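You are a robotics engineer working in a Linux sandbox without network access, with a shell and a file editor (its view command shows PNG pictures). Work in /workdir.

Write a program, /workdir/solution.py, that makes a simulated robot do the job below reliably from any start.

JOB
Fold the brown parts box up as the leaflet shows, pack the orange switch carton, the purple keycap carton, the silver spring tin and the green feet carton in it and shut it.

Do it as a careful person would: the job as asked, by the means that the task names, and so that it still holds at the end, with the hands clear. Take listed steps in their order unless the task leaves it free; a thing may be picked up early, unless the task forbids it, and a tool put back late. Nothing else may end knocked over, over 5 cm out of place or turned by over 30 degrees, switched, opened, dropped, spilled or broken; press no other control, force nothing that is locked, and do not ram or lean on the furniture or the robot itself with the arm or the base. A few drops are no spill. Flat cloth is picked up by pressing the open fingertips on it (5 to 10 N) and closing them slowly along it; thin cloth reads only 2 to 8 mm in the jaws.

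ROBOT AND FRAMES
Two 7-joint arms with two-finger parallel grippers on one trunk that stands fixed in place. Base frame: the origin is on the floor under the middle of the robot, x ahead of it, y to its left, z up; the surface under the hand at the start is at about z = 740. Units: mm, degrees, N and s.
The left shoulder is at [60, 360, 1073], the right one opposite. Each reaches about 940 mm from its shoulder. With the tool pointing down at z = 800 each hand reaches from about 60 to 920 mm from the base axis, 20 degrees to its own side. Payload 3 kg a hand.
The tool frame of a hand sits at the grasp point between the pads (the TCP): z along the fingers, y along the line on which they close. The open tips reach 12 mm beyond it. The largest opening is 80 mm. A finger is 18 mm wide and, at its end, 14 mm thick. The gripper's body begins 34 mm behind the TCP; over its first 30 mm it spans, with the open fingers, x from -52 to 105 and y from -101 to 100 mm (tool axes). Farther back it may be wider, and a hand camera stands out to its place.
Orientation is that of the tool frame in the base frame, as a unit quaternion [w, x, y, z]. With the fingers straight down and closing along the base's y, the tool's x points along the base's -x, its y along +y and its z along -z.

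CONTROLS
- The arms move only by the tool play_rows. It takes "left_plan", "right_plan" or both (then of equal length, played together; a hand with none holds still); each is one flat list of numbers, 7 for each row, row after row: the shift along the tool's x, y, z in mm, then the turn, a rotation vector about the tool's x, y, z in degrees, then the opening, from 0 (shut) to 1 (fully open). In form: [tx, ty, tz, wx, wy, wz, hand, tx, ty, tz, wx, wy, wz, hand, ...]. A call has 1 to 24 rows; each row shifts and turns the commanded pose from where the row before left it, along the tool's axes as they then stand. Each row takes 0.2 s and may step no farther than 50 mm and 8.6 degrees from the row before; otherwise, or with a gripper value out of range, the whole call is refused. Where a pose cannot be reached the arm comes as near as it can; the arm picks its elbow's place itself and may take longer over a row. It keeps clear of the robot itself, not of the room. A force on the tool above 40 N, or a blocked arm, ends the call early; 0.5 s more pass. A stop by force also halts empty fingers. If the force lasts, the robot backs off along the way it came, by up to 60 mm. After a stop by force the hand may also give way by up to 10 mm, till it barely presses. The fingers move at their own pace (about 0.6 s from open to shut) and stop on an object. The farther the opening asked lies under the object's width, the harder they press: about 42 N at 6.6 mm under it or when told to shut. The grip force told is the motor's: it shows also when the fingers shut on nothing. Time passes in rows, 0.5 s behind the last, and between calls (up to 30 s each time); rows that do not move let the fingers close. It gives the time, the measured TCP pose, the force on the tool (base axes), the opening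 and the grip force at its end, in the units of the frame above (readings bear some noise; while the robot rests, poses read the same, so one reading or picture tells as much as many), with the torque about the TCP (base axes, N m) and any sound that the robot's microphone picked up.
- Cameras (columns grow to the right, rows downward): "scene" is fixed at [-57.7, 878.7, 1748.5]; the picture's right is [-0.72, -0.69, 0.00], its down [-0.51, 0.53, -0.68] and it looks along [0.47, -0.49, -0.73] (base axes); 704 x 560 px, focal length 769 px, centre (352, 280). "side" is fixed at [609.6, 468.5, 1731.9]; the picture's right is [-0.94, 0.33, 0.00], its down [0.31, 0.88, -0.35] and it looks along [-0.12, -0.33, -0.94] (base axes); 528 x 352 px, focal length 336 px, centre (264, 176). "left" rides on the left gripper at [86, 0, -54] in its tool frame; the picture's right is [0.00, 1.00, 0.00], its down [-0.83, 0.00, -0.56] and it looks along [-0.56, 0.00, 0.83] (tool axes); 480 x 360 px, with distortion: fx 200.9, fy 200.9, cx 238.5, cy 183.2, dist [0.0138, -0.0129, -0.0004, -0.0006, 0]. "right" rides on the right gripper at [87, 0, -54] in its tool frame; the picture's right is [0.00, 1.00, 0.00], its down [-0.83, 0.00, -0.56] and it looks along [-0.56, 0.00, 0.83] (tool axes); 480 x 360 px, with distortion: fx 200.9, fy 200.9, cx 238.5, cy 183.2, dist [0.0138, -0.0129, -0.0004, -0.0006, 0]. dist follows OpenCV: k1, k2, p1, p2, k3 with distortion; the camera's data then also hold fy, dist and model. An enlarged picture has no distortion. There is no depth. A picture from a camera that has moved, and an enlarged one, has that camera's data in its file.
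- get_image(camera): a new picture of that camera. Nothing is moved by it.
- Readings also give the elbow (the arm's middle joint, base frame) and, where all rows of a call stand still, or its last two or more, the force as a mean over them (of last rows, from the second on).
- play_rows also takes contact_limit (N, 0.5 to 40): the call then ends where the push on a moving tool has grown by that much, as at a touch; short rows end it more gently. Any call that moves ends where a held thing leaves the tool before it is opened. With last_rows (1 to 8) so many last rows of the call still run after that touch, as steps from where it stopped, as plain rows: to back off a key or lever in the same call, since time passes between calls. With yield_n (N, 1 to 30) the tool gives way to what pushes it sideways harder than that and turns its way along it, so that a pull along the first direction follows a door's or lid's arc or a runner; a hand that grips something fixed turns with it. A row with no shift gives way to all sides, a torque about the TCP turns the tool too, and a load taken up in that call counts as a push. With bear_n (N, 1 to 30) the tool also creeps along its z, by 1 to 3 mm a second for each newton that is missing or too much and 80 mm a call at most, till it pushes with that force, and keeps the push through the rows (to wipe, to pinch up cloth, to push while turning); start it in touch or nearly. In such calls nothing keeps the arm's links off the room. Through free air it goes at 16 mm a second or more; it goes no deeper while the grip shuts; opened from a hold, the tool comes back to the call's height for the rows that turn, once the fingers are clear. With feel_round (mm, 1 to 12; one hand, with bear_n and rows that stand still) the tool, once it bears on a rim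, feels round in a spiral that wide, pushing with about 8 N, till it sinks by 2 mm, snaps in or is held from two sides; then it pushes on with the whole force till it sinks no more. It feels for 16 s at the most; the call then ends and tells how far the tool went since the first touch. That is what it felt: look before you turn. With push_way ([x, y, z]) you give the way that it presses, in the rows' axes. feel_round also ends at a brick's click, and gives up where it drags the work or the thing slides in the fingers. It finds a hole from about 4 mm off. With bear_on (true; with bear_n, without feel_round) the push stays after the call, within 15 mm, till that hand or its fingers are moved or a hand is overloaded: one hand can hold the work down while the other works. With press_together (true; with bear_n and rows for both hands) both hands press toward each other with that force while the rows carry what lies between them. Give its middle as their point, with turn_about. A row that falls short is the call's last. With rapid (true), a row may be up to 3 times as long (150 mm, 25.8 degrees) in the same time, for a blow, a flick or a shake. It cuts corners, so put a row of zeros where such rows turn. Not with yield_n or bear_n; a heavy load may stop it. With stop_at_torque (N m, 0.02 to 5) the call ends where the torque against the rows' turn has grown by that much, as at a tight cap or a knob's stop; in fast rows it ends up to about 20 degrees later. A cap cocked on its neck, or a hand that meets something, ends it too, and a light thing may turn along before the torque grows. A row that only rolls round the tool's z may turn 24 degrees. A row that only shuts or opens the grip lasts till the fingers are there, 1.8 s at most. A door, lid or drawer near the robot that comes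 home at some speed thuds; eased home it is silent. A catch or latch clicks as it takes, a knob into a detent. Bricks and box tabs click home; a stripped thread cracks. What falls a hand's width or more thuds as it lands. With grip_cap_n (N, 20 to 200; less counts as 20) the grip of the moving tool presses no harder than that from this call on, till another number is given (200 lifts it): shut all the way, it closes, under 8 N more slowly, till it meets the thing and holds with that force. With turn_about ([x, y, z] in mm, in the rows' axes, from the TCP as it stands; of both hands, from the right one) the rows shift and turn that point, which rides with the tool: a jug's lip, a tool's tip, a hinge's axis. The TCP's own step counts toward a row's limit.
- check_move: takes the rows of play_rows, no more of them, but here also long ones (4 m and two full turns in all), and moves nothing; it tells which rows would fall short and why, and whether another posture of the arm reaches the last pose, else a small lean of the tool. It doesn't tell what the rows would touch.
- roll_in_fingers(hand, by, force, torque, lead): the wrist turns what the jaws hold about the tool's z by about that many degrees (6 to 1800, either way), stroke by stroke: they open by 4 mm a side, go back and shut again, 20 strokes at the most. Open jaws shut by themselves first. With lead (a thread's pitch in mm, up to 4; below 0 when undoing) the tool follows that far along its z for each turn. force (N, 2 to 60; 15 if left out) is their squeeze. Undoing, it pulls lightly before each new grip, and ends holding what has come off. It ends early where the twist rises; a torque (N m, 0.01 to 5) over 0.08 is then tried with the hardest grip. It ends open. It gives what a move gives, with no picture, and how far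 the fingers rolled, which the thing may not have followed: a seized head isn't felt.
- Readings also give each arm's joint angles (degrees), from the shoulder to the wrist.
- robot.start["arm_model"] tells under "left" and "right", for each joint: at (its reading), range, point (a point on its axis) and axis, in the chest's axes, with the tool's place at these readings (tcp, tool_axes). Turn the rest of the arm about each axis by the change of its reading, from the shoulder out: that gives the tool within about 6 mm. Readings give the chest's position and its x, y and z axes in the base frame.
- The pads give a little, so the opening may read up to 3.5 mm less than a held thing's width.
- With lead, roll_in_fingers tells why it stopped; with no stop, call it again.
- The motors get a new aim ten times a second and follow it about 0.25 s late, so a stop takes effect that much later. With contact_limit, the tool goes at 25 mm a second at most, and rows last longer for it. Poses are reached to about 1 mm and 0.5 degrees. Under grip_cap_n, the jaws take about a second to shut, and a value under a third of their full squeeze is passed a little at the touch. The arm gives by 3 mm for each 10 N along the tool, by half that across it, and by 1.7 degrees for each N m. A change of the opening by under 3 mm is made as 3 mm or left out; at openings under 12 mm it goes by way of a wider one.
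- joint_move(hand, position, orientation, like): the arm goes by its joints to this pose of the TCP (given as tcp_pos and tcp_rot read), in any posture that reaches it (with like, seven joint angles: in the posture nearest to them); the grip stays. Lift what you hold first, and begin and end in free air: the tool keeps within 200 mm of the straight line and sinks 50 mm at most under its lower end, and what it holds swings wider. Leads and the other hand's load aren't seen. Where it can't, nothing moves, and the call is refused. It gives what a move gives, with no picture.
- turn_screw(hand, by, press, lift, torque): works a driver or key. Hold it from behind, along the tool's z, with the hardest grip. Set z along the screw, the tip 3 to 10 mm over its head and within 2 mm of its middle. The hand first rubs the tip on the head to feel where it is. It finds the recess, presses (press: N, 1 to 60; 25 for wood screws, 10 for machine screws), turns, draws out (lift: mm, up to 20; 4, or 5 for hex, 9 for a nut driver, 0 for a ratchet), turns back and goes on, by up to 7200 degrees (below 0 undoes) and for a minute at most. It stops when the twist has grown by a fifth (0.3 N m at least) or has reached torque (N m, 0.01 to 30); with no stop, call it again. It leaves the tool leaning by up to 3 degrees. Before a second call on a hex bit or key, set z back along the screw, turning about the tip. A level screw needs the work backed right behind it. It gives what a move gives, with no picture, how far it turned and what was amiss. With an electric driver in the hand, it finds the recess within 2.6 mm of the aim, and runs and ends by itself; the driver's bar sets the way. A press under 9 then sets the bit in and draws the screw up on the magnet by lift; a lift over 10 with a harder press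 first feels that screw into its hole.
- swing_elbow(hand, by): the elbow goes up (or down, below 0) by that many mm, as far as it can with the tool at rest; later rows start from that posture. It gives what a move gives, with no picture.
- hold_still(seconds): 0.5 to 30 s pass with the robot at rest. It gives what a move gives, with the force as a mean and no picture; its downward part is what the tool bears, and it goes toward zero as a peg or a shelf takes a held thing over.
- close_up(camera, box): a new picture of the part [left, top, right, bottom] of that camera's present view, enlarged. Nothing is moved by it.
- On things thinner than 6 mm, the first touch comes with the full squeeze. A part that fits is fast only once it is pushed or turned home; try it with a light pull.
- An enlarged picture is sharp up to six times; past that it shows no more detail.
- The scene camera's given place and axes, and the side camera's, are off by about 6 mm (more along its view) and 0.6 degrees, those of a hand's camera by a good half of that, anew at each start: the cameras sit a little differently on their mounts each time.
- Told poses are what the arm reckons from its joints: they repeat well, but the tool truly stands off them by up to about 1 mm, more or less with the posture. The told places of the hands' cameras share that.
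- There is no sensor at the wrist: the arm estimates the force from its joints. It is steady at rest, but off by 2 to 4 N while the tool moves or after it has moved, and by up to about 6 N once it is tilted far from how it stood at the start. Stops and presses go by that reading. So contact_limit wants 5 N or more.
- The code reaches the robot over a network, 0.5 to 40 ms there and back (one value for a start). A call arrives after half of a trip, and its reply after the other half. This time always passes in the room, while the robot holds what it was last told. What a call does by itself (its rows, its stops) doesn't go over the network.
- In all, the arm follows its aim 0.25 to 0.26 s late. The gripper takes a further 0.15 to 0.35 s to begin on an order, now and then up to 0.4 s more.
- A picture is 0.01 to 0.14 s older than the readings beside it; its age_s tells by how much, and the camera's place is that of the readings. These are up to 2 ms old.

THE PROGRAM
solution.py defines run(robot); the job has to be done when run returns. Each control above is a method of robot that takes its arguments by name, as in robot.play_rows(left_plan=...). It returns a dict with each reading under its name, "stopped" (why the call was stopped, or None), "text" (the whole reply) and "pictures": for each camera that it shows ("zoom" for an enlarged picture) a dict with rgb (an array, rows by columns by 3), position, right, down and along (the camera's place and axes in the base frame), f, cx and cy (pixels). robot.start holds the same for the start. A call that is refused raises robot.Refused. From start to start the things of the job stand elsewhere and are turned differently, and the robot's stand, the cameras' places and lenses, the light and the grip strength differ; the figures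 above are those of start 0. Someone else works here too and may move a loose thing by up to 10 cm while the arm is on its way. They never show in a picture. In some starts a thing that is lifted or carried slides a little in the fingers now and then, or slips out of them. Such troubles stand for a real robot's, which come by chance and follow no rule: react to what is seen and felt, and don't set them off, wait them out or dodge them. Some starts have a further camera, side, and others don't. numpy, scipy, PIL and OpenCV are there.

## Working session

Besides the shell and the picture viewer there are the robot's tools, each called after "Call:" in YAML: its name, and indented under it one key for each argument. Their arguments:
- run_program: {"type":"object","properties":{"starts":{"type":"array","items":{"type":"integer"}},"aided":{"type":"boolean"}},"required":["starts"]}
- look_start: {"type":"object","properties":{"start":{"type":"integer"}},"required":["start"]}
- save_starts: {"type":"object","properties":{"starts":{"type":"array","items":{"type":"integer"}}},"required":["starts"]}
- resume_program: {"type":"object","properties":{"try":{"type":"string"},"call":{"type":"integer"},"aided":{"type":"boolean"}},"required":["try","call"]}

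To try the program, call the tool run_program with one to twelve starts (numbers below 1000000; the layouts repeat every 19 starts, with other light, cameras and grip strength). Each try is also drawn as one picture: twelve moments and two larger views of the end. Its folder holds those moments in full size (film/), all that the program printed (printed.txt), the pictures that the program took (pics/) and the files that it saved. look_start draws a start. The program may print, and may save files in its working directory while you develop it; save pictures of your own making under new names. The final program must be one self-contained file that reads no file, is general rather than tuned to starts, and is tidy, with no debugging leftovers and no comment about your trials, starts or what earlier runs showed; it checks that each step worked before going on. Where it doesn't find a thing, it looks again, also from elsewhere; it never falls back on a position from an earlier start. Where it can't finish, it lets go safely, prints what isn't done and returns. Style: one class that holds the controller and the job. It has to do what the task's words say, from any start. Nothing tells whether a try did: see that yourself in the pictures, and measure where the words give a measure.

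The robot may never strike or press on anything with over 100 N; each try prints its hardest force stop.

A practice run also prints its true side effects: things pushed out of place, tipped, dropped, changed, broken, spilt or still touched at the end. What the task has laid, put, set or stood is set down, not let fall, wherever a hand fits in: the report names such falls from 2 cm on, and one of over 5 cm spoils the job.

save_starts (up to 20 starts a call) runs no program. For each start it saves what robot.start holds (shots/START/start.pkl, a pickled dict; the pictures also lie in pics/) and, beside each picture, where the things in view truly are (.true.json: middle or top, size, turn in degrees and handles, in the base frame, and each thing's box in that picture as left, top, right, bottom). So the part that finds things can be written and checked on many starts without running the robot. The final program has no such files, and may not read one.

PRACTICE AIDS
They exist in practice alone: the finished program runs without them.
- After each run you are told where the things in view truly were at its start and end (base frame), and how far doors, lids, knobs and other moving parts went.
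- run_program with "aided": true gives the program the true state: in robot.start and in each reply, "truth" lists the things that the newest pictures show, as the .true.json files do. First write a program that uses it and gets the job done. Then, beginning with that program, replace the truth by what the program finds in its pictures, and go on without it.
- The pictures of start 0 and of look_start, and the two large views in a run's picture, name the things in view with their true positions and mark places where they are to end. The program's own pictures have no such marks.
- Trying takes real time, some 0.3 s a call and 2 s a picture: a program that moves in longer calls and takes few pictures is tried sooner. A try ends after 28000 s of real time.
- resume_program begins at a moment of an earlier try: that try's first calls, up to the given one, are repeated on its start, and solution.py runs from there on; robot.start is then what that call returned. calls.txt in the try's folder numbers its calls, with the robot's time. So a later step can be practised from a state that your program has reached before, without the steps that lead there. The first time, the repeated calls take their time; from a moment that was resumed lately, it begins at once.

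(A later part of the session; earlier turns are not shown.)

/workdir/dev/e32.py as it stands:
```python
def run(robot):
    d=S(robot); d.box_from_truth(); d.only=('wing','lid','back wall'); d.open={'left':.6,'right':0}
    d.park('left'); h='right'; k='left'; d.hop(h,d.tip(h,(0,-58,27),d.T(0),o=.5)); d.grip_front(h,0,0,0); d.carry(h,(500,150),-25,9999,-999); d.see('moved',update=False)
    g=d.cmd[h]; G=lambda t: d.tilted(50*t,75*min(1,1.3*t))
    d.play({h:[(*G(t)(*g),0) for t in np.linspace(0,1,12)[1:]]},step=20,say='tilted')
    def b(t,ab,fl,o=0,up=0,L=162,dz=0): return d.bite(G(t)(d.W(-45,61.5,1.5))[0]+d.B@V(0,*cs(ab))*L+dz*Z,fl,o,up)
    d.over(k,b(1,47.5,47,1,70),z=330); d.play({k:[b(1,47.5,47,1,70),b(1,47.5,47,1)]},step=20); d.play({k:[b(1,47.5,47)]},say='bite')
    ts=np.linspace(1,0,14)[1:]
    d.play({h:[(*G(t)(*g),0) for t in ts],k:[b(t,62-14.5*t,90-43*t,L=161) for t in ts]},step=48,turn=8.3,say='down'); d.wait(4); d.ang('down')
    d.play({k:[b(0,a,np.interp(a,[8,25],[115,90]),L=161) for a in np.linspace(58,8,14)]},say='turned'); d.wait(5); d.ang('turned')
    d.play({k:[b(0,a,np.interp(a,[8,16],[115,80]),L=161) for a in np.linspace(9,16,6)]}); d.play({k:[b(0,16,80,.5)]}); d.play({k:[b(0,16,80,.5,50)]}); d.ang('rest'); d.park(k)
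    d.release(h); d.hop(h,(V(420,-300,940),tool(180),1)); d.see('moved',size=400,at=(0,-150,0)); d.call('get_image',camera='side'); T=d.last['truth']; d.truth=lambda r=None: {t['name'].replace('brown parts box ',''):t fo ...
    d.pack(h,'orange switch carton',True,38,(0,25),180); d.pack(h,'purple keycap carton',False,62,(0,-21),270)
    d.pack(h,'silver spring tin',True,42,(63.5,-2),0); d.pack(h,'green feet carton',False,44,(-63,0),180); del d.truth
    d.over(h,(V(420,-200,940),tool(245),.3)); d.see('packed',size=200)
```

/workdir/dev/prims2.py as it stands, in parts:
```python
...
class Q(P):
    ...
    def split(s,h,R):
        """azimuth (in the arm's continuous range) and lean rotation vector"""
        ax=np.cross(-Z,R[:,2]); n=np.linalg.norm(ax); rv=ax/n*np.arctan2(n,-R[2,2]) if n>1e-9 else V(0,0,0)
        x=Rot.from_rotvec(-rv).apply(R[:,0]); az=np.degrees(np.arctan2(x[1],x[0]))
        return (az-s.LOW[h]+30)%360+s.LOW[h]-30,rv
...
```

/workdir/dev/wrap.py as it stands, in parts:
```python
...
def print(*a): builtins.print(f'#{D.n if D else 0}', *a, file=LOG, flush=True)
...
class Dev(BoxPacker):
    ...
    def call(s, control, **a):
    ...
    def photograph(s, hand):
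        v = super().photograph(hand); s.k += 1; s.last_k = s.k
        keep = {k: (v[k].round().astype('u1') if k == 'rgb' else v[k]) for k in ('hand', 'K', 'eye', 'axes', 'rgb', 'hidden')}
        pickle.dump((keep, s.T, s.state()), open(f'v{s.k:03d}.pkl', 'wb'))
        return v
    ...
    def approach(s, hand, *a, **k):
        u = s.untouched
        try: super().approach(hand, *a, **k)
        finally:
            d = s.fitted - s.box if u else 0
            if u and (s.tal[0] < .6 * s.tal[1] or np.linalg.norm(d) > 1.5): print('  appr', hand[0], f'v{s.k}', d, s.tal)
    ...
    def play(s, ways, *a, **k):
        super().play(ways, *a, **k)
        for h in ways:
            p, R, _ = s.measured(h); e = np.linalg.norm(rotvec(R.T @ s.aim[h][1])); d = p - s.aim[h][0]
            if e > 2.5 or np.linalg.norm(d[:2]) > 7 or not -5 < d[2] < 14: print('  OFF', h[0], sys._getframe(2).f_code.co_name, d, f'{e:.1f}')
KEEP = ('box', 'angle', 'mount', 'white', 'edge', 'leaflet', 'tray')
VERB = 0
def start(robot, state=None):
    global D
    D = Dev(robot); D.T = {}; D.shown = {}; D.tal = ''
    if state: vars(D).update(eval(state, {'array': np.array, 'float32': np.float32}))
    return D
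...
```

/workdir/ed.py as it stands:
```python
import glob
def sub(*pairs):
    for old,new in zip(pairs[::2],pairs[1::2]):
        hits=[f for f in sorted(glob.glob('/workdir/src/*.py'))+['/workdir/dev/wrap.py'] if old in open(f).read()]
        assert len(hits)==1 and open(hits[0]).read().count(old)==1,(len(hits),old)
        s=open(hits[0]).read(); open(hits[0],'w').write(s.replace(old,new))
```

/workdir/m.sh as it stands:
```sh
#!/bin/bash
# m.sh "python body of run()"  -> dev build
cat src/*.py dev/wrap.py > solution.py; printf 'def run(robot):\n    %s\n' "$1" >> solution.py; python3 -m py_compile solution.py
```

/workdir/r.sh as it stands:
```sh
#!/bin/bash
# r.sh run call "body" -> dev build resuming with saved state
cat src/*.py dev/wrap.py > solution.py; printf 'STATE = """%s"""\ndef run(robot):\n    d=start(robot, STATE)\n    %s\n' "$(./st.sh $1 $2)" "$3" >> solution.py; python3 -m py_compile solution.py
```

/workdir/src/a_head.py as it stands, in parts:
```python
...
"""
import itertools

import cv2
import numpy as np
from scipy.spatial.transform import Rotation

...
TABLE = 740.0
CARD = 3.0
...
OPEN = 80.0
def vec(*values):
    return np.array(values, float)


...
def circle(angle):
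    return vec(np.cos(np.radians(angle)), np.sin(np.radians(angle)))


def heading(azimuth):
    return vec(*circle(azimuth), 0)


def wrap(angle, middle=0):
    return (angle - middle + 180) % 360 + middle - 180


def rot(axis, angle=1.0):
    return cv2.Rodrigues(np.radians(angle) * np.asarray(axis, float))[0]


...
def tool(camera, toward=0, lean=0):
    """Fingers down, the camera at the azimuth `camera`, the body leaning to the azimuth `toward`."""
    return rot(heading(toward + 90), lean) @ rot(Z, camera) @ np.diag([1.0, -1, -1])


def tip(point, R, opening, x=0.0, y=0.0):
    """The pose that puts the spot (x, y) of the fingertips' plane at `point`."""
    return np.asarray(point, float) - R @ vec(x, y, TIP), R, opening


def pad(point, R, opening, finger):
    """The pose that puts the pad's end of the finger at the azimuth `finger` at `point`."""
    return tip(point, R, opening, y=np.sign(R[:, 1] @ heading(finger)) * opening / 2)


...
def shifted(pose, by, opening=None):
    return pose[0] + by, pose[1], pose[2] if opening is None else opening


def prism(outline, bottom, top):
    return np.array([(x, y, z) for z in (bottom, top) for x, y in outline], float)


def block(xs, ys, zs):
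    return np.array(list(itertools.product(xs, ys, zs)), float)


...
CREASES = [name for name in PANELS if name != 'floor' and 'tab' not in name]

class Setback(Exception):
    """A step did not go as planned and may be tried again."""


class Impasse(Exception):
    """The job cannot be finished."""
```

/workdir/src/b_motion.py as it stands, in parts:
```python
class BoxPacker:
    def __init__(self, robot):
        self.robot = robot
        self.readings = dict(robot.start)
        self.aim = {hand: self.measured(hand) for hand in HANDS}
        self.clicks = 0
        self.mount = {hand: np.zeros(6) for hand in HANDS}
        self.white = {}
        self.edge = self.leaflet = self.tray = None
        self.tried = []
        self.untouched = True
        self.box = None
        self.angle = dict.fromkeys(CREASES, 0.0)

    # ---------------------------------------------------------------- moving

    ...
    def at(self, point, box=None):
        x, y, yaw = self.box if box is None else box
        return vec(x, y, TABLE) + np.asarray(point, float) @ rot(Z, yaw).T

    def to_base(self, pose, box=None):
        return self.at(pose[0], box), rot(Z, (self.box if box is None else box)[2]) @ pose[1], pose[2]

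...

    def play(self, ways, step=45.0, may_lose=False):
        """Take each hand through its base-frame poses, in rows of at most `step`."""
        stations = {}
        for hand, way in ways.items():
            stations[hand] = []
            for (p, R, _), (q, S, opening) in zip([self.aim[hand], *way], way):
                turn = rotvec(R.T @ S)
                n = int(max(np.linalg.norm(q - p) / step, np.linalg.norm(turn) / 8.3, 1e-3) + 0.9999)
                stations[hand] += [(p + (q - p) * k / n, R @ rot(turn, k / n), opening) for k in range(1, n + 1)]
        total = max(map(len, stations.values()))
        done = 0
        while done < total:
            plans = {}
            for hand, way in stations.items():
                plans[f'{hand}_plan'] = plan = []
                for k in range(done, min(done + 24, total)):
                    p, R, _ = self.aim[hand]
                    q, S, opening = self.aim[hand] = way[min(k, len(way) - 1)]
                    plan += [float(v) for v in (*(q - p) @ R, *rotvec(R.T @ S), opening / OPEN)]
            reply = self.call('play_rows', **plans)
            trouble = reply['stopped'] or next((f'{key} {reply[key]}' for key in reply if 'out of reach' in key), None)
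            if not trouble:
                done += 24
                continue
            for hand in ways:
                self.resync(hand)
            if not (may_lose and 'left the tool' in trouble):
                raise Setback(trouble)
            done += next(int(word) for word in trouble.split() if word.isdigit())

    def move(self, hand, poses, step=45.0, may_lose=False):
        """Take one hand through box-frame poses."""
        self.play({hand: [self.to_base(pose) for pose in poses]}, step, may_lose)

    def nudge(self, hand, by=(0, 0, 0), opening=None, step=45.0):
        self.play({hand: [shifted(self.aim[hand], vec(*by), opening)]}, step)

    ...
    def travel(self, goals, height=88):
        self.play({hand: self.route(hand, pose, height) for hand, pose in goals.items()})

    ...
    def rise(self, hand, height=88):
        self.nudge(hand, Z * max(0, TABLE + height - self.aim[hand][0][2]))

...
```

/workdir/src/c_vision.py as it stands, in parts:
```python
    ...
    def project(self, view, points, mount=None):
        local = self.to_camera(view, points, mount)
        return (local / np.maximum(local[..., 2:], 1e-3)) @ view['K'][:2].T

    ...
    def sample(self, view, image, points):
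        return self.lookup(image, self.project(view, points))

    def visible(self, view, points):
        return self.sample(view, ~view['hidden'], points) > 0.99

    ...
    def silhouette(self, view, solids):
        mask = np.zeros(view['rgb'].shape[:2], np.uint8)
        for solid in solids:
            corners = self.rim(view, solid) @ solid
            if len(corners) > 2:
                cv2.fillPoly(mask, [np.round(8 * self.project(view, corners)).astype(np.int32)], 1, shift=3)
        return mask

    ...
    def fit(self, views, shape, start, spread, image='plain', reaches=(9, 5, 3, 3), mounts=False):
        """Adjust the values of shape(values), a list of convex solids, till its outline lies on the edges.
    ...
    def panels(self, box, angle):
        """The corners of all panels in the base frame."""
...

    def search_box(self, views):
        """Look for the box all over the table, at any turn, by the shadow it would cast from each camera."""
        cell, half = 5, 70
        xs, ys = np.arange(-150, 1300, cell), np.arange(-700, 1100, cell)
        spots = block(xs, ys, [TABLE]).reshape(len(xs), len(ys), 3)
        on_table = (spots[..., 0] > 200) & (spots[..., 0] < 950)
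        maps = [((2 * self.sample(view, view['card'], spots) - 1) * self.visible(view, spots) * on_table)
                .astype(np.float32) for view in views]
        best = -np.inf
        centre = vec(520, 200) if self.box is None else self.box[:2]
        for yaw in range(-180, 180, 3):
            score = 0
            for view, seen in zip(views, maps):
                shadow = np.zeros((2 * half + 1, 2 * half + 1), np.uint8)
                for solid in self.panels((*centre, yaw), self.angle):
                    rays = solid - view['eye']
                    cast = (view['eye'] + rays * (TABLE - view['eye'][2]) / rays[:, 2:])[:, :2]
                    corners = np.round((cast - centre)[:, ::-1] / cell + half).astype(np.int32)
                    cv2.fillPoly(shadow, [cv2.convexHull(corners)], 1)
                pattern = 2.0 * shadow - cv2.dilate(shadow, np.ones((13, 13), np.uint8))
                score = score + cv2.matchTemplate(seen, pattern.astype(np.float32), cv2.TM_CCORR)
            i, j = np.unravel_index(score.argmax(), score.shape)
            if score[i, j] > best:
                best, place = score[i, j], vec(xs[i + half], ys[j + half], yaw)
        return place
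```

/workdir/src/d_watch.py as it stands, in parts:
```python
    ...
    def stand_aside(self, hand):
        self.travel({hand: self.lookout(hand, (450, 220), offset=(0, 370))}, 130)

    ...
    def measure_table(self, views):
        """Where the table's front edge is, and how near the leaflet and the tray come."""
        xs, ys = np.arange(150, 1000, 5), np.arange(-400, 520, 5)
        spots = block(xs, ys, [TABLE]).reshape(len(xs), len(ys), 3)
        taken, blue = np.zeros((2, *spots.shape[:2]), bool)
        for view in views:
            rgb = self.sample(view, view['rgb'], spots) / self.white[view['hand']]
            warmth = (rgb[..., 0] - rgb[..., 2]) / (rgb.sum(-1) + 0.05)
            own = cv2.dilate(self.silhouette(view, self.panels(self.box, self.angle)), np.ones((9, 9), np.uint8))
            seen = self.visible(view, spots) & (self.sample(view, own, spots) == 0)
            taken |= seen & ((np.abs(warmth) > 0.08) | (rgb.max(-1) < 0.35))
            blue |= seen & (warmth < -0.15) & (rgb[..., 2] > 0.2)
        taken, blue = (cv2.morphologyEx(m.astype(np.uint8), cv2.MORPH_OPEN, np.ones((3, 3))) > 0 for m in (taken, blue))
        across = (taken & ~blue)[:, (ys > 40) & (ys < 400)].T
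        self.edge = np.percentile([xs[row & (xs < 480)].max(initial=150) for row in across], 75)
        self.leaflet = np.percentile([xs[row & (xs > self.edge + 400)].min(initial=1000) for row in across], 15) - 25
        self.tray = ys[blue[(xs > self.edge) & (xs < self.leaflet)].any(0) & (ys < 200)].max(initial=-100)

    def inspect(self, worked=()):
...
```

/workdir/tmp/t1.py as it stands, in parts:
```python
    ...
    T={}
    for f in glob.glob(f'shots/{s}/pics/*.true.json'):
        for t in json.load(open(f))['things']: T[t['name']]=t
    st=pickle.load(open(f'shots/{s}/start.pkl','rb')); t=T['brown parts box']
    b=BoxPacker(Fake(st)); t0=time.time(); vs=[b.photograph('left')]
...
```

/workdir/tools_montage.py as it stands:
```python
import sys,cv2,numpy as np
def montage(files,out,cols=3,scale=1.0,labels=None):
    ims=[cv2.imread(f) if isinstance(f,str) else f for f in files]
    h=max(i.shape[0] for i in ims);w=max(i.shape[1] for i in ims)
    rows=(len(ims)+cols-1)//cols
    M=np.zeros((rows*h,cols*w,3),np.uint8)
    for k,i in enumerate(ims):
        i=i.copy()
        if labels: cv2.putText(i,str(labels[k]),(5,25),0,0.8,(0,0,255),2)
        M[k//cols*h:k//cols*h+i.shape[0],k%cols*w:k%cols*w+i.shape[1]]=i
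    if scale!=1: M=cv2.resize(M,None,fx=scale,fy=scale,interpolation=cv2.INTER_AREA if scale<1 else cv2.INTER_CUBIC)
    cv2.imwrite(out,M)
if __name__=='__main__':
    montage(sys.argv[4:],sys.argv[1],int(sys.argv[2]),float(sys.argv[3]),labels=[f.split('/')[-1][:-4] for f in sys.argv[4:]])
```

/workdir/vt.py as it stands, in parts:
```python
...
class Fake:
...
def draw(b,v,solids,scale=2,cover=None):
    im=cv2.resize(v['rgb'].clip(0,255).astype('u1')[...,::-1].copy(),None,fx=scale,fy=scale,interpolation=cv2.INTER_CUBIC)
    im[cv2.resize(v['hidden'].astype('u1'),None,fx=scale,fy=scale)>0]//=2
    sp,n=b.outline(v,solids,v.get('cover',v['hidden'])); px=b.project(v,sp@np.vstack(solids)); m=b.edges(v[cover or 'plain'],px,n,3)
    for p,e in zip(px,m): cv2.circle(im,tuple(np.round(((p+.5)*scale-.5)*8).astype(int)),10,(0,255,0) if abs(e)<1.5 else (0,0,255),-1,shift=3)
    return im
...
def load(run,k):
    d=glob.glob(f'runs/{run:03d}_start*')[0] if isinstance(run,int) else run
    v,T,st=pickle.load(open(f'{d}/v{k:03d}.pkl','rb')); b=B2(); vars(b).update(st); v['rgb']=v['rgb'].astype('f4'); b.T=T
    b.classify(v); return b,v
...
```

View /workdir/tmp/a.png

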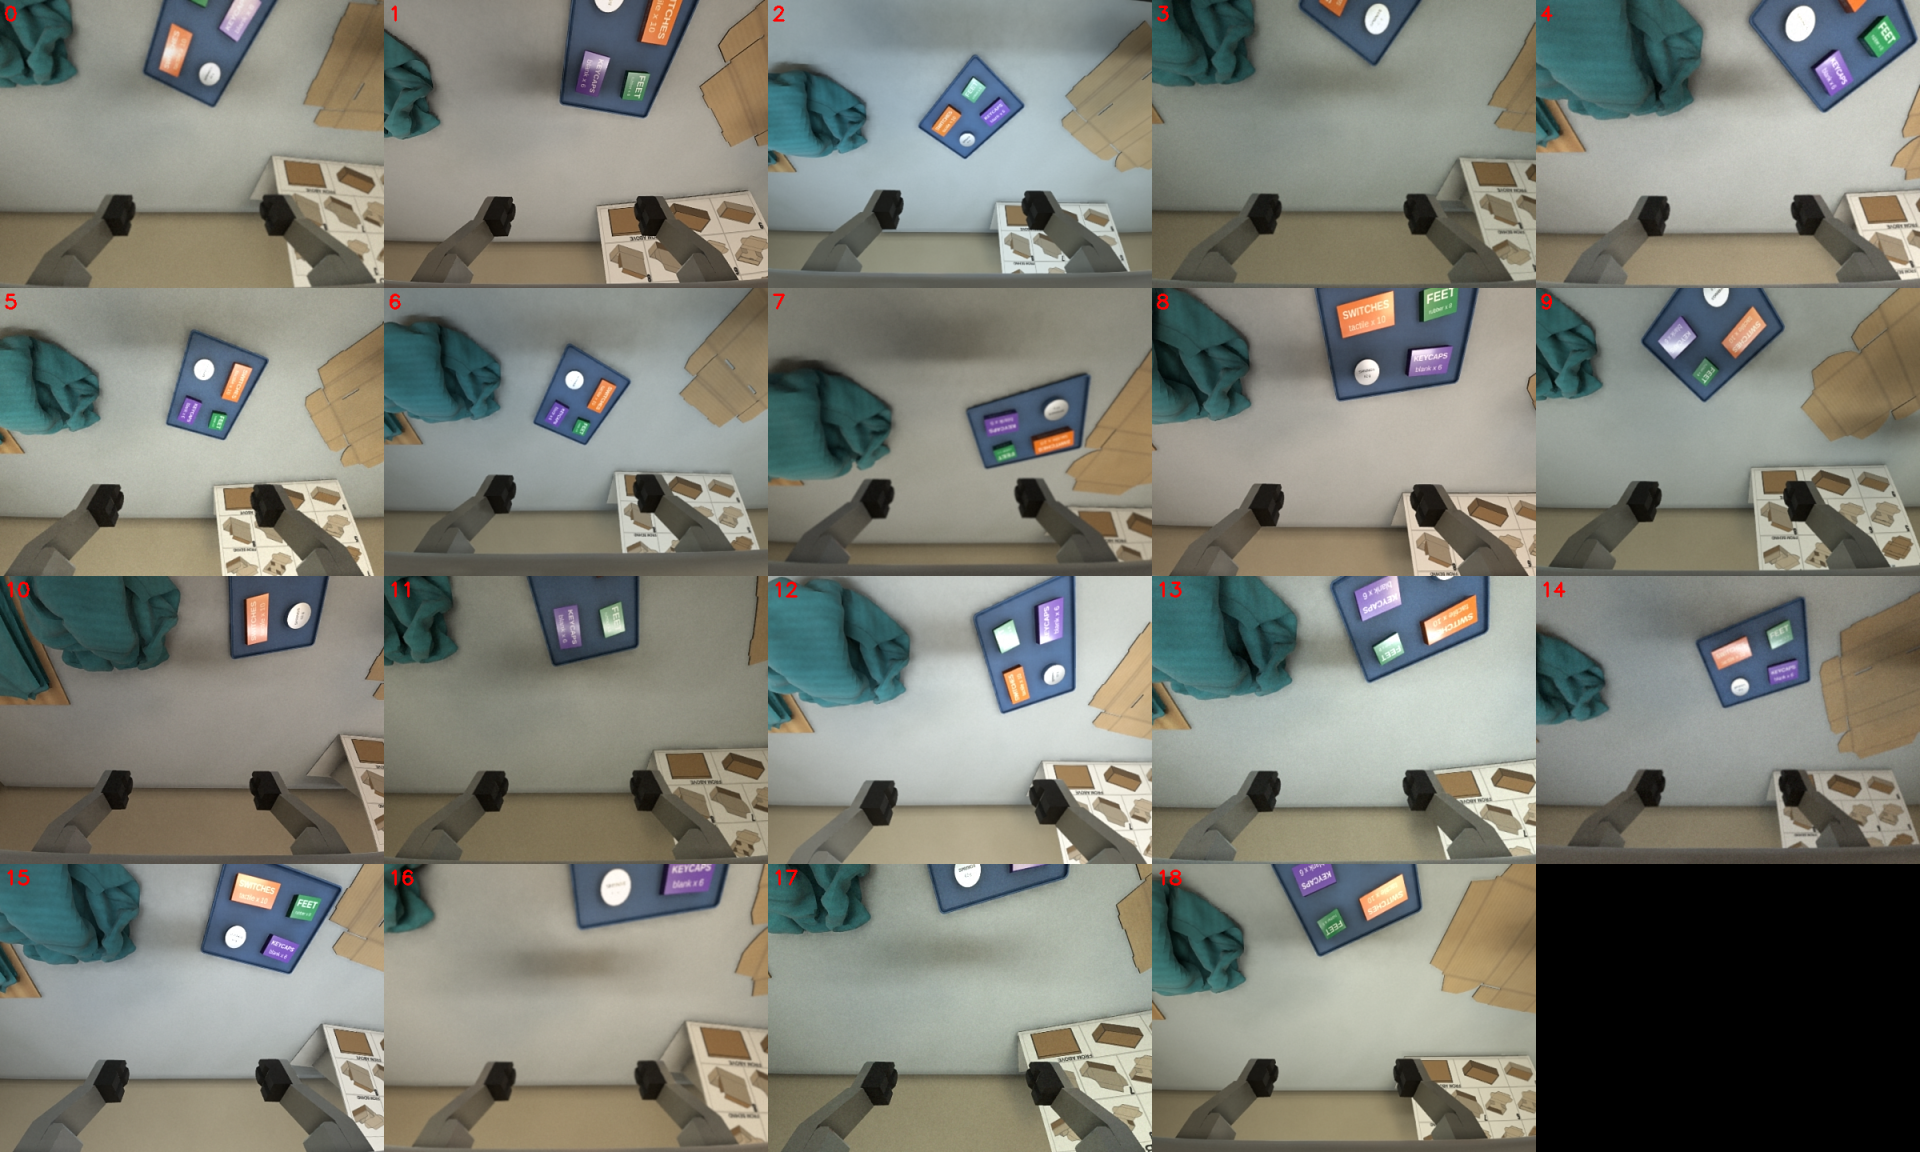

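```bash
cd /workdir && cat > t.py <<'EOF'
exec(open('vt.py').read())
SZ={'orange switch carton':(76,38,20),'purple keycap carton':(62,40,19),'silver spring tin':(28,28,18),'green feet carton':(44,36,18)}
for s in range(19):
    st=pickle.load(open(f'shots/{s}/start.pkl','rb')); b=BoxPacker(Fake(st)); v=b.photograph('right')
    T={}
    for f in glob.glob(f'shots/{s}/pics/*.true.json'):
        d=json.load(open(f)); d=d if isinstance(d,list) else d.get('things',d)
        for t in d: T[t['name']]=t
    rgb=cv2.GaussianBlur(v['rgb']/b.white['right'],(0,0),.8); hsv=cv2.cvtColor(rgb,cv2.COLOR_RGB2HSV)
    out=[]
    for n,(l,w,h) in SZ.items():
        t=T[n]; sol=block((-l/2+3,l/2-3),(-w/2+3,w/2-3),(744,744+h-2))@rot(Z,t['yaw']).T+vec(*t['centre'][:2],0)
        m=b.silhouette(v,[sol])>0
        if m.sum()>150: out.append(f"{n[:3]} h{np.percentile(hsv[m][:,0],[15,50,85]).round()} s{(100*np.percentile(hsv[m][:,1],[15,50,85])).round()} v{np.median(hsv[m][:,2]):.1f}".replace('. ',' ').replace('.]',']'))
    c=v['card']; bl=(abs(hsv[...,0]-218)<15)&(hsv[...,1]>.3)
    print(s,*out,'card',np.percentile(hsv[c][:,0],[5,50]).round(),'tray',np.percentile(hsv[bl],50,axis=0).round(2).tolist()[0])
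EOF
python3 t.py
```

```text
0 ora h[13 17 20] s[13 33 50] v1.4 pur h[265 282 313] s[ 8 14 24] v1.4 sil h[250 253 257] s[3 4 5] v1.3 card [30. 36.] tray 218.02000427246094
1 ora h[21 23 25] s[49 63 72] v1.3 pur h[260 267 272] s[16 28 49] v0.9 gre h[138 141 149] s[17 26 38] v0.9 card [27. 33.] tray 217.80999755859375
2 ora h[21 23 24] s[49 61 68] v1.3 pur h[260 264 267] s[34 45 51] v1.1 sil h[ 19 268 304] s[2 3 5] v1.2 gre h[149 152 158] s[13 21 31] v1.2 card [30. 33.] tray 217.44000244140625
3 ora h[20 21 22] s[57 71 75] v1.2 sil h[252 255 265] s[4 7 8] v1.7 card [30. 35.] tray 217.38999938964844
4 ora h[ 7 21 23] s[48 72 77] v1.2 pur h[259 262 264] s[26 39 51] v1.1 sil h[251 253 258] s[3 3 4] v1.3 gre h[141 143 150] s[29 55 62] v0.8 card [30. 36.] tray 217.42999267578125
5 ora h[19 23 25] s[30 43 57] v1.4 pur h[260 264 264] s[37 48 53] v1.1 sil h[255 258 260] s[5 6 6] v1.4 gre h[143 145 151] s[34 49 57] v0.9 card [30. 34.] tray 217.5800018310547
6 ora h[19 22 23] s[48 62 69] v1.6 pur h[257 262 263] s[38 50 55] v1.1 sil h[  5   6 313] s[3 6 7] v1.7 gre h[141 143 158] s[35 48 58] v0.9 card [30. 33.] tray 217.7100067138672
7 ora h[17 23 24] s[51 67 77] v1.4 pur h[257 263 264] s[38 49 54] v1.1 sil h[256 292 327] s[2 2 4] v1.1 gre h[141 144 160] s[34 46 57] v0.9 card [30. 33.] tray 217.36000061035156
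8 ora h[18 21 28] s[34 45 60] v1.4 pur h[258 263 265] s[17 31 42] v1.1 sil h[245 251 263] s[3 3 4] v1.1 gre h[122 131 145] s[20 33 46] v0.9 card [21. 37.] tray 217.97999572753906
9 ora h[14 17 20] s[29 40 48] v1.5 pur h[257 259 263] s[10 19 28] v1.3 sil h[284 298 322] s[2 4 4] v1.5 gre h[137 141 145] s[22 33 42] v0.8 card [30. 32.] tray 217.55999755859375
10 ora h[11 17 22] s[14 35 46] v1.6 sil h[ 26 211 293] s[2 4 6] v1.5 card [29. 36.] tray 217.88999938964844
11 pur h[254 261 262] s[21 31 39] v1.2 gre h[144 163 196] s[ 7 11 18] v1.4 card [31. 36.] tray 217.67999267578125
12 ora h[23 28 32] s[37 54 62] v1.2 pur h[259 265 271] s[18 32 41] v1.1 sil h[236 311 329] s[2 3 7] v1.2 gre h[150 201 330] s[ 2  3 14] v1.2 card [31. 37.] tray 217.3699951171875
13 ora h[20 24 28] s[22 45 66] v1.3 pur h[263 270 298] s[13 24 33] v1.1 gre h[146 154 192] s[ 5 13 22] v1.1 card [26. 37.] tray 217.80999755859375
14 ora h[ 7 12 17] s[14 27 40] v1.5 pur h[255 263 265] s[32 41 47] v1.1 sil h[230 260 343] s[2 3 4] v1.5 gre h[123 144 172] s[10 17 25] v1.1 card [25. 32.] tray 217.75999450683594
15 ora h[20 25 42] s[23 33 42] v1.3 pur h[255 264 267] s[32 45 53] v1.0 sil h[327 355 359] s[2 3 3] v1.3 gre h[143 144 156] s[28 40 50] v0.9 card [30. 37.] tray 217.7899932861328
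16 pur h[265 266 267] s[26 41 51] v1.1 sil h[233 237 251] s[4 6 7] v1.6 card [31. 37.] tray 217.75
17 pur h[245 273 306] s[12 21 37] v1.0 sil h[266 285 289] s[4 6 6] v1.5 card [31. 36.] tray 217.33999633789062
18 ora h[21 29 43] s[20 29 41] v1.3 pur h[263 263 265] s[31 47 53] v0.9 gre h[134 140 149] s[25 35 45] v0.7 card [31. 34.] tray 217.52000427246094
```

```bash
cd /workdir
python3 - <<'EOF'
from ed import sub
sub("""import itertools

import cv2""","""import itertools
from collections import namedtuple

import cv2""")
sub("""

class Setback(Exception):""","""
# size: along the tool's x, between the fingers, height; hues: the colour's range; place and turn: in the box
Part = namedtuple('Part', 'size hues place turn')
PARTS = {'orange switch carton': Part((76, 38, 20), (3, 26), (0, 25), 180),
         'purple keycap carton': Part((40, 62, 19), (248, 300), (0, -21), 270),
         'silver spring tin': Part((42, 42, 18), None, (63.5, -2), 0),
         'green feet carton': Part((36, 44, 18), (110, 165), (-63, 0), 180)}


def part_solid(name, place, level=TABLE + CARD):
    \"\"\"The corners of a part that lies at (x, y, yaw).\"\"\"
    (length, width, height), hues, *_ = PARTS[name]
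    if hues:
        solid = block((-length / 2, length / 2), (-width / 2, width / 2), (0, height))
    else:
        solid = prism([width / 2 * circle(a) for a in range(0, 360, 20)], 0, height)
    return solid @ rot(Z, place[2]).T + vec(*place[:2], level)


class Setback(Exception):""")
sub("""        self.edge = self.leaflet = self.tray = None
""","""        self.edge = self.leaflet = self.tray = self.tray_middle = None
""")
sub("""        self.angle = dict.fromkeys(CREASES, 0.0)
""","""        self.angle = dict.fromkeys(CREASES, 0.0)
        self.packed = set()
""")
sub("def play(self, ways, step=45.0, may_lose=False):","def play(self, ways, step=45.0, may_lose=False, **options):")
sub("self.call('play_rows', **plans)","self.call('play_rows', **plans, **options)")
sub("""    def move(self, hand, poses, step=45.0, may_lose=False):""","""    def move(self, hand, poses, step=45.0, **options):""")
sub("""for pose in poses]}, step, may_lose)""","""for pose in poses]}, step, **options)""")
s=open('src/c_vision.py').read()
i=s.index("    def search_box")
s=s[:i]+'''    def search(self, views, masks, shape, near, level, cell, half, turns):
        """The place (x, y, yaw) where the shadows that shape(place) casts from the cameras cover the masks best."""
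        xs, ys = np.arange(200, 950, cell), np.arange(-450, 750, cell)
        xs, ys = (np.pad(v, half, 'reflect', reflect_type='odd') for v in (xs, ys))
        spots = block(xs, ys, [level]).reshape(len(xs), len(ys), 3)
        on_table = (spots[..., 0] > 200) & (spots[..., 0] < 950)
        maps = [((2 * self.sample(view, mask, spots) - 1) * self.visible(view, spots) * on_table).astype(np.float32)
                for view, mask in zip(views, masks)]
        best = -np.inf
        for yaw in turns:
            score = 0
            for view, seen in zip(views, maps):
                shadow = np.zeros((2 * half + 1, 2 * half + 1), np.uint8)
                for solid in shape((*near, yaw)):
                    rays = solid - view['eye']
                    cast = (view['eye'] + rays * (level - view['eye'][2]) / rays[:, 2:])[:, :2]
                    corners = np.round((cast - near)[:, ::-1] / cell + half).astype(np.int32)
                    cv2.fillPoly(shadow, [cv2.convexHull(corners)], 1)
                pattern = 2.0 * shadow - cv2.dilate(shadow, np.ones((half // 5 | 1,) * 2, np.uint8))
                score = score + cv2.matchTemplate(seen, pattern.astype(np.float32), cv2.TM_CCORR)
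            i, j = np.unravel_index(score.argmax(), score.shape)
            if score[i, j] > best:
                best, place = score[i, j], vec(xs[i + half], ys[j + half], yaw)
        return place

    def search_box(self, views):
        return self.search(views, [view['card'] for view in views], lambda box: self.panels(box, self.angle),
                           vec(520, 200) if self.box is None else self.box[:2], TABLE, 5, 69, range(-180, 180, 3))

    def coloured(self, view, name):
        """The pixels that have a part's colour; those of the tin are grey and unlike their surroundings."""
        rgb = cv2.GaussianBlur(view['rgb'], (0, 0), 0.8)
        hue, saturation, _ = cv2.split(cv2.cvtColor(rgb / self.white[view['hand']], cv2.COLOR_RGB2HSV))
        if PARTS[name].hues:
            return (saturation > 0.13) & (hue > PARTS[name].hues[0]) & (hue < PARTS[name].hues[1])
        return (saturation < 0.13) & (np.abs(rgb - cv2.medianBlur(rgb.astype(np.uint8), 91)).max(-1) > 20)

    def set_off(self, view, solid):
        """Add the map 'ground', 0 for the colours inside a solid's outline and 1 for those round it, and 'cover'."""
        middle = solid.mean(0)
        before = [panel for panel in self.panels(self.box, self.angle)
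                  if np.prod((np.array([view['eye'], middle]) - panel[0]) @ (panel[len(panel) // 2] - panel[0])) < 0]
        view['cover'] = view['hidden'] | (self.silhouette(view, before) > 0)
        mask = self.silhouette(view, [solid])
        bins = tuple(np.moveaxis(view['rgb'].clip(0, 255).astype(int) // 8, -1, 0))
        shares = []
        for area in (cv2.erode(mask, np.ones((5, 5))), cv2.dilate(mask, np.ones((25, 25))) - cv2.dilate(mask, np.ones((5, 5)))):
            counts = np.zeros((32, 32, 32))
            np.add.at(counts, bins, area * ~view['cover'])
            shares.append(gaussian_filter(counts, 1.0)[bins] / (counts.sum() + 1) + 1e-6)
        view['ground'] = (shares[1] / sum(shares)).astype(np.float32)
        return (mask > 0) & ~view['cover']

    def fit_part(self, views, name, place):
        """A part's (x, y, yaw, level) fitted from near `place`, or None if it is not seen there."""
        def shape(values):
            return [part_solid(name, values, values[3])]

        values = vec(*place[:3], TABLE + CARD)
        for reaches in ((8, 5), (4, 3), (3, 3)):
            areas = [self.set_off(view, shape(values)[0]) for view in views]
            values, tally = self.fit(views, shape, vec(*values[:3], TABLE + CARD),
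                                     [6, 6, 6 if PARTS[name].hues else 0.1, 1.5], 'ground', reaches)
        found, sought = tally.sum(0)
        share = sum(self.coloured(view, name)[area].sum() for view, area in zip(views, areas)) / (1 + sum(map(np.sum, areas)))
        self.part_quality = found, sought, round(share, 2)
        return values if found > 0.6 * sought + 5 and share > 0.25 else None

    def search_part(self, views, name, near):
        masks = [self.coloured(view, name) for view in views]
        for _ in range(2):
            place = self.search(views, masks, lambda place: [part_solid(name, place)], near, TABLE + 14, 2.5, 35,
                                range(0, 180, 10) if PARTS[name].hues else [0])
            near = place[:2]
        return self.fit_part(views, name, place)
'''
open('src/c_vision.py','w').write(s)
sub("from scipy.spatial","from scipy.ndimage import gaussian_filter\nfrom scipy.spatial")
sub("""        self.tray = ys[blue[(xs > self.edge) & (xs < self.leaflet)].any(0) & (ys < 200)].max(initial=-100)
""","""        tray = spots[blue & (xs[:, None] > self.edge) & (xs[:, None] < self.leaflet) & (ys < 200)][:, :2]
        self.tray = tray[:, 1].max(initial=-100)
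        self.tray_middle = np.median(tray, 0) if len(tray) else vec(520, -170)
""")
sub("KEEP = ('box', 'angle', 'mount', 'white', 'edge', 'leaflet', 'tray')","KEEP = ('box', 'angle', 'mount', 'white', 'edge', 'leaflet', 'tray', 'tray_middle', 'packed')")
open('src/f_pack.py','w').write('''
    # ---------------------------------------------------------------- packing

    def find_part(self, name):
        """Look for a part from two sides: on the tray, then in the box and round about."""
        for spot in (self.tray_middle, self.box[:2], (420, -60), (650, -60), (420, -300), (650, -300)):
            views = []
            for camera in (270, 180):
                self.travel({'right': (vec(*spot, TABLE + 210) + 70 * heading(camera), tool(camera), OPEN)}, 130)
                views.append(self.photograph('right'))
            place = self.search_part(views, name, vec(*spot))
            if place is not None:
                return place
        raise Impasse(f'the {name} was not found')

    def pick(self, name):
        """Come down on a part, looking again on the way, and grip it. Gives the pose of the grip."""
        width = PARTS[name].size[1]
        place = self.find_part(name)
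        camera = wrap(2 * place[2], 540) / 2 if PARTS[name].hues else 270

        def grip(up=0.0, opening=min(OPEN, width + 18)):
            turn = wrap(2 * (place[2] - camera)) / 2 if PARTS[name].hues else 0
            return tip((*place[:2], place[3] + 9 + up), tool(camera + turn), opening)

        for up in (85, 30):
            self.travel({'right': grip(up)}, 0)
            self.play({'right': [grip(up)]})
            place = self.fit_part([self.photograph('right')], name, place)
            if place is None:
                raise Setback(f'the {name} has moved')
        self.play({'right': [grip(30)]})
        self.play({'right': [grip()]}, 5, contact_limit=10)
        self.play({'right': [grip(opening=0)]})
        if not width - 5 < self.width('right') < width + 2:
            raise Setback(f'the fingers missed the {name}')
        return grip(opening=0)

    def set_down(self, pose):
        """Lower the held part to a base-frame pose and leave it there."""
        self.play({'right': [shifted(pose, 40 * Z)]}, 25)
        self.play({'right': [shifted(pose, 6 * Z)]}, 5, contact_limit=8)
        self.play({'right': [shifted(pose, -Z)]}, 2)
        self.nudge('right', opening=self.width('right') + 8)
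        self.rise('right', 100)

    def pack(self, name):
        part = PARTS[name]
        self.stand_aside('left')
        grip = self.pick(name)
        goal = tip((*part.place, CARD + 9), tool(part.turn), 0)
        self.approach('right', goal, 92)
        if self.width('right') < part.size[1] - 5:
            raise Setback(f'the {name} has slipped out')
        self.set_down(self.to_base(goal))
        place = vec(*self.at((*part.place, 0))[:2], self.box[2] + part.turn)
        self.nudge('right', opening=OPEN)
        seen = self.fit_part([self.photograph('right')], name, place)
        if seen is None or np.linalg.norm(seen[:2] - place[:2]) > 8:
            raise Setback(f'the {name} does not lie in its place')
        self.packed.add(name)
''')
open('dev/wrap.py','a').write('''
def true_part(s, name):
    t = s.T.get(name)
    return vec(*t['centre'][:2], t['yaw'] + (0 if name[0] == 'o' else 90), t['foot_top_z'][0]), t.get('tilt')
def fit_part(s, views, name, place):
    r = BoxPacker.fit_part(s, views, name, place)
    if name in s.T:
        t, tilt = true_part(s, name); e = (vec(*place[:3], 0) if r is None else r) - t; e[2] = wrap(2 * e[2]) / 2 * (name[0] != 's')
        print(f'  part {name[:3]} v{s.k}', 'NONE' if r is None else '', e, *s.part_quality, f'tilt {tilt}' if tilt else '')
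    return r
Dev.fit_part = fit_part
''')
EOF
./m.sh "d=start(robot); d.survey(); [d.achieve('pack '+n, lambda: n in d.packed, lambda: d.pack(n)) for n in PARTS]"; cat > t.py <<'EOF'
exec(open('vt.py').read())
for s in range(0,19):
    st=pickle.load(open(f'shots/{s}/start.pkl','rb')); b=BoxPacker(Fake(st)); v=b.photograph('right'); b.box=vec(550,250,0)
    T={}
    for f in glob.glob(f'shots/{s}/pics/*.true.json'):
        d=json.load(open(f)); d=d if isinstance(d,list) else d.get('things',d)
        for t in d: T[t['name']]=t
    out=[]; t0=time.time()
    for n in PARTS:
        t=T[n]; tr=vec(*t['centre'][:2],t['yaw']+(0 if n[0]=='o' else 90),744)
        if not b.visible(v,part_solid(n,tr)).all(): continue
        r=b.search_part([v],n,vec(500,-170))
        if r is None: out.append(f'{n[:3]} NONE {b.part_quality[2]}'); continue
        e=r-tr; e[2]=wrap(2*e[2])/2*(n[0]!='s'); out.append(f'{n[:3]} {e.round()} {b.part_quality[0]}/{b.part_quality[1]} {b.part_quality[2]}')
    print(s,*out,f'{time.time()-t0:.1f}')
EOF
python3 t.py
```

```text
0 ora [-1.  3.  0. -1.] 58/58 0.86 sil [-1.  4. -0. -1.] 44/44 0.91 0.5
1 pur [ 4. -1.  1. -2.] 58/61 0.88 gre [ 2. -2.  0. -1.] 48/48 0.78 0.5
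2 ora [-0.  2. -0. -1.] 65/66 0.9 pur NONE 0.84 sil NONE 0.91 gre [ 2.  3. -3. -1.] 35/48 0.64 1.0
3 sil [-1. -0. -0. -1.] 44/44 0.94 0.2
4 pur [ 1.  2.  2. -2.] 54/62 0.83 sil [ 1. -0.  0. -1.] 38/44 0.88 gre [ 1. -1.  1. -2.] 48/48 0.77 0.8
5 ora [-3. -1. -0. -1.] 66/66 0.85 pur [ 3. -3.  1. -1.] 48/62 0.88 sil [-3. -2. -0. -1.] 44/44 0.89 gre [-2. -1. -0. -1.] 48/48 0.75 1.1
6 ora [-1. -2.  0. -1.] 66/66 0.87 pur NONE 0.87 sil [-0. -2. -0. -1.] 42/44 0.83 gre [-2. -2. -0. -1.] 48/48 0.72 1.0
7 ora [-3. -3.  0. -2.] 68/68 0.85 pur NONE 0.81 sil [-4. -3. -0. -1.] 41/44 0.67 gre [-4. -3.  0. -1.] 48/48 0.71 1.0
8 ora [-4.  4. -0. -0.] 55/55 0.75 pur [-2.  5. -2. -1.] 55/62 0.9 sil [-2.  4. -0. -1.] 42/44 0.88 0.8
9 ora [-1. -2. -0. -1.] 68/68 0.98 pur [-0. -6. -2. -1.] 46/62 0.67 gre [ 2. -5.  1. -1.] 35/48 0.82 0.8
10 ora [ 3.  0. -1. -1.] 68/68 0.81 sil [ 3. -0.  0. -1.] 41/44 0.76 0.5
11 pur [-0. -5.  0. -1.] 50/50 0.95 gre [-0. -4. -0. -1.] 44/48 0.35 0.5
12 ora [ 2.  4. -1. -1.] 59/66 0.36 pur [-1.  3.  0. -1.] 60/60 0.83 sil [ 2.  5.  0. -1.] 32/44 0.71 gre NONE 0.0 1.1
13 ora [-1. -2. -0. -2.] 68/68 0.64 gre NONE 0.41 0.5
14 ora [ 3. -4.  1. -1.] 61/66 0.77 pur [ 2. -6.  0. -2.] 57/60 0.81 sil NONE 0.79 gre NONE 0.51 1.1
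15 ora [-7.  1.  0. -1.] 68/68 0.54 pur [-6.  1.  0. -1.] 61/61 0.91 sil NONE 0.94 gre [-6.  1. -0. -1.] 48/48 0.87 1.1
16 sil [ 4. -2. -0. -1.] 41/44 0.94 0.2
17 0.0
18 ora [ 5. -6. -1. -1.] 65/68 0.52 gre [ 5. -5.  0. -1.] 47/48 0.9 0.6
```

```bash
cd /workdir && cat >> vt.py <<'EOF'
def crop_part(b,v,solid,sc=5,r=42):
    c=b.project(v,solid.mean(0)).round().astype(int); P=100
    a=draw(b,v,[solid],sc,'ground'); a=cv2.copyMakeBorder(a,*[P*sc]*4,0)[(c[1]+P-r)*sc:(c[1]+P+r)*sc,(c[0]+P-r)*sc:(c[0]+P+r)*sc]
    g=cv2.resize((255*v['ground']).clip(0,255).astype('u1'),None,fx=sc,fy=sc,interpolation=0); g=cv2.copyMakeBorder(g,*[P*sc]*4,0)[(c[1]+P-r)*sc:(c[1]+P+r)*sc,(c[0]+P-r)*sc:(c[0]+P+r)*sc]
    return np.hstack([a,cv2.cvtColor(g,cv2.COLOR_GRAY2BGR)])
_fit=BoxPacker.fit
def fit(s,*a,**k):
    r=_fit(s,*a,**k); s.last_fit=r[0]; return r
BoxPacker.fit=fit
EOF
cat > t.py <<'EOF'
exec(open('vt.py').read())
ims=[]
for s,i in ((2,1),(6,1),(7,1),(2,2),(14,2),(15,2),(13,3),(14,3),(9,1)):
    st=pickle.load(open(f'shots/{s}/start.pkl','rb')); b=BoxPacker(Fake(st)); v=b.photograph('right'); b.box=vec(550,250,0)
    n=list(PARTS)[i]; r=b.search_part([v],n,vec(500,-170)); print(b.part_quality)
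    ims.append(crop_part(b,v,part_solid(n,b.last_fit,b.last_fit[3]),4,36))
montage(ims,'tmp/a.png',3,1)
EOF
python3 t.py
```

```text
(np.int64(39), np.int64(60), np.float64(0.84))
(np.int64(38), np.int64(62), np.float64(0.87))
(np.int64(39), np.int64(60), np.float64(0.81))
(np.int64(15), np.int64(44), np.float64(0.91))
(np.int64(30), np.int64(44), np.float64(0.79))
(np.int64(23), np.int64(44), np.float64(0.94))
(np.int64(32), np.int64(48), np.float64(0.41))
(np.int64(28), np.int64(48), np.float64(0.51))
(np.int64(46), np.int64(62), np.float64(0.67))
```

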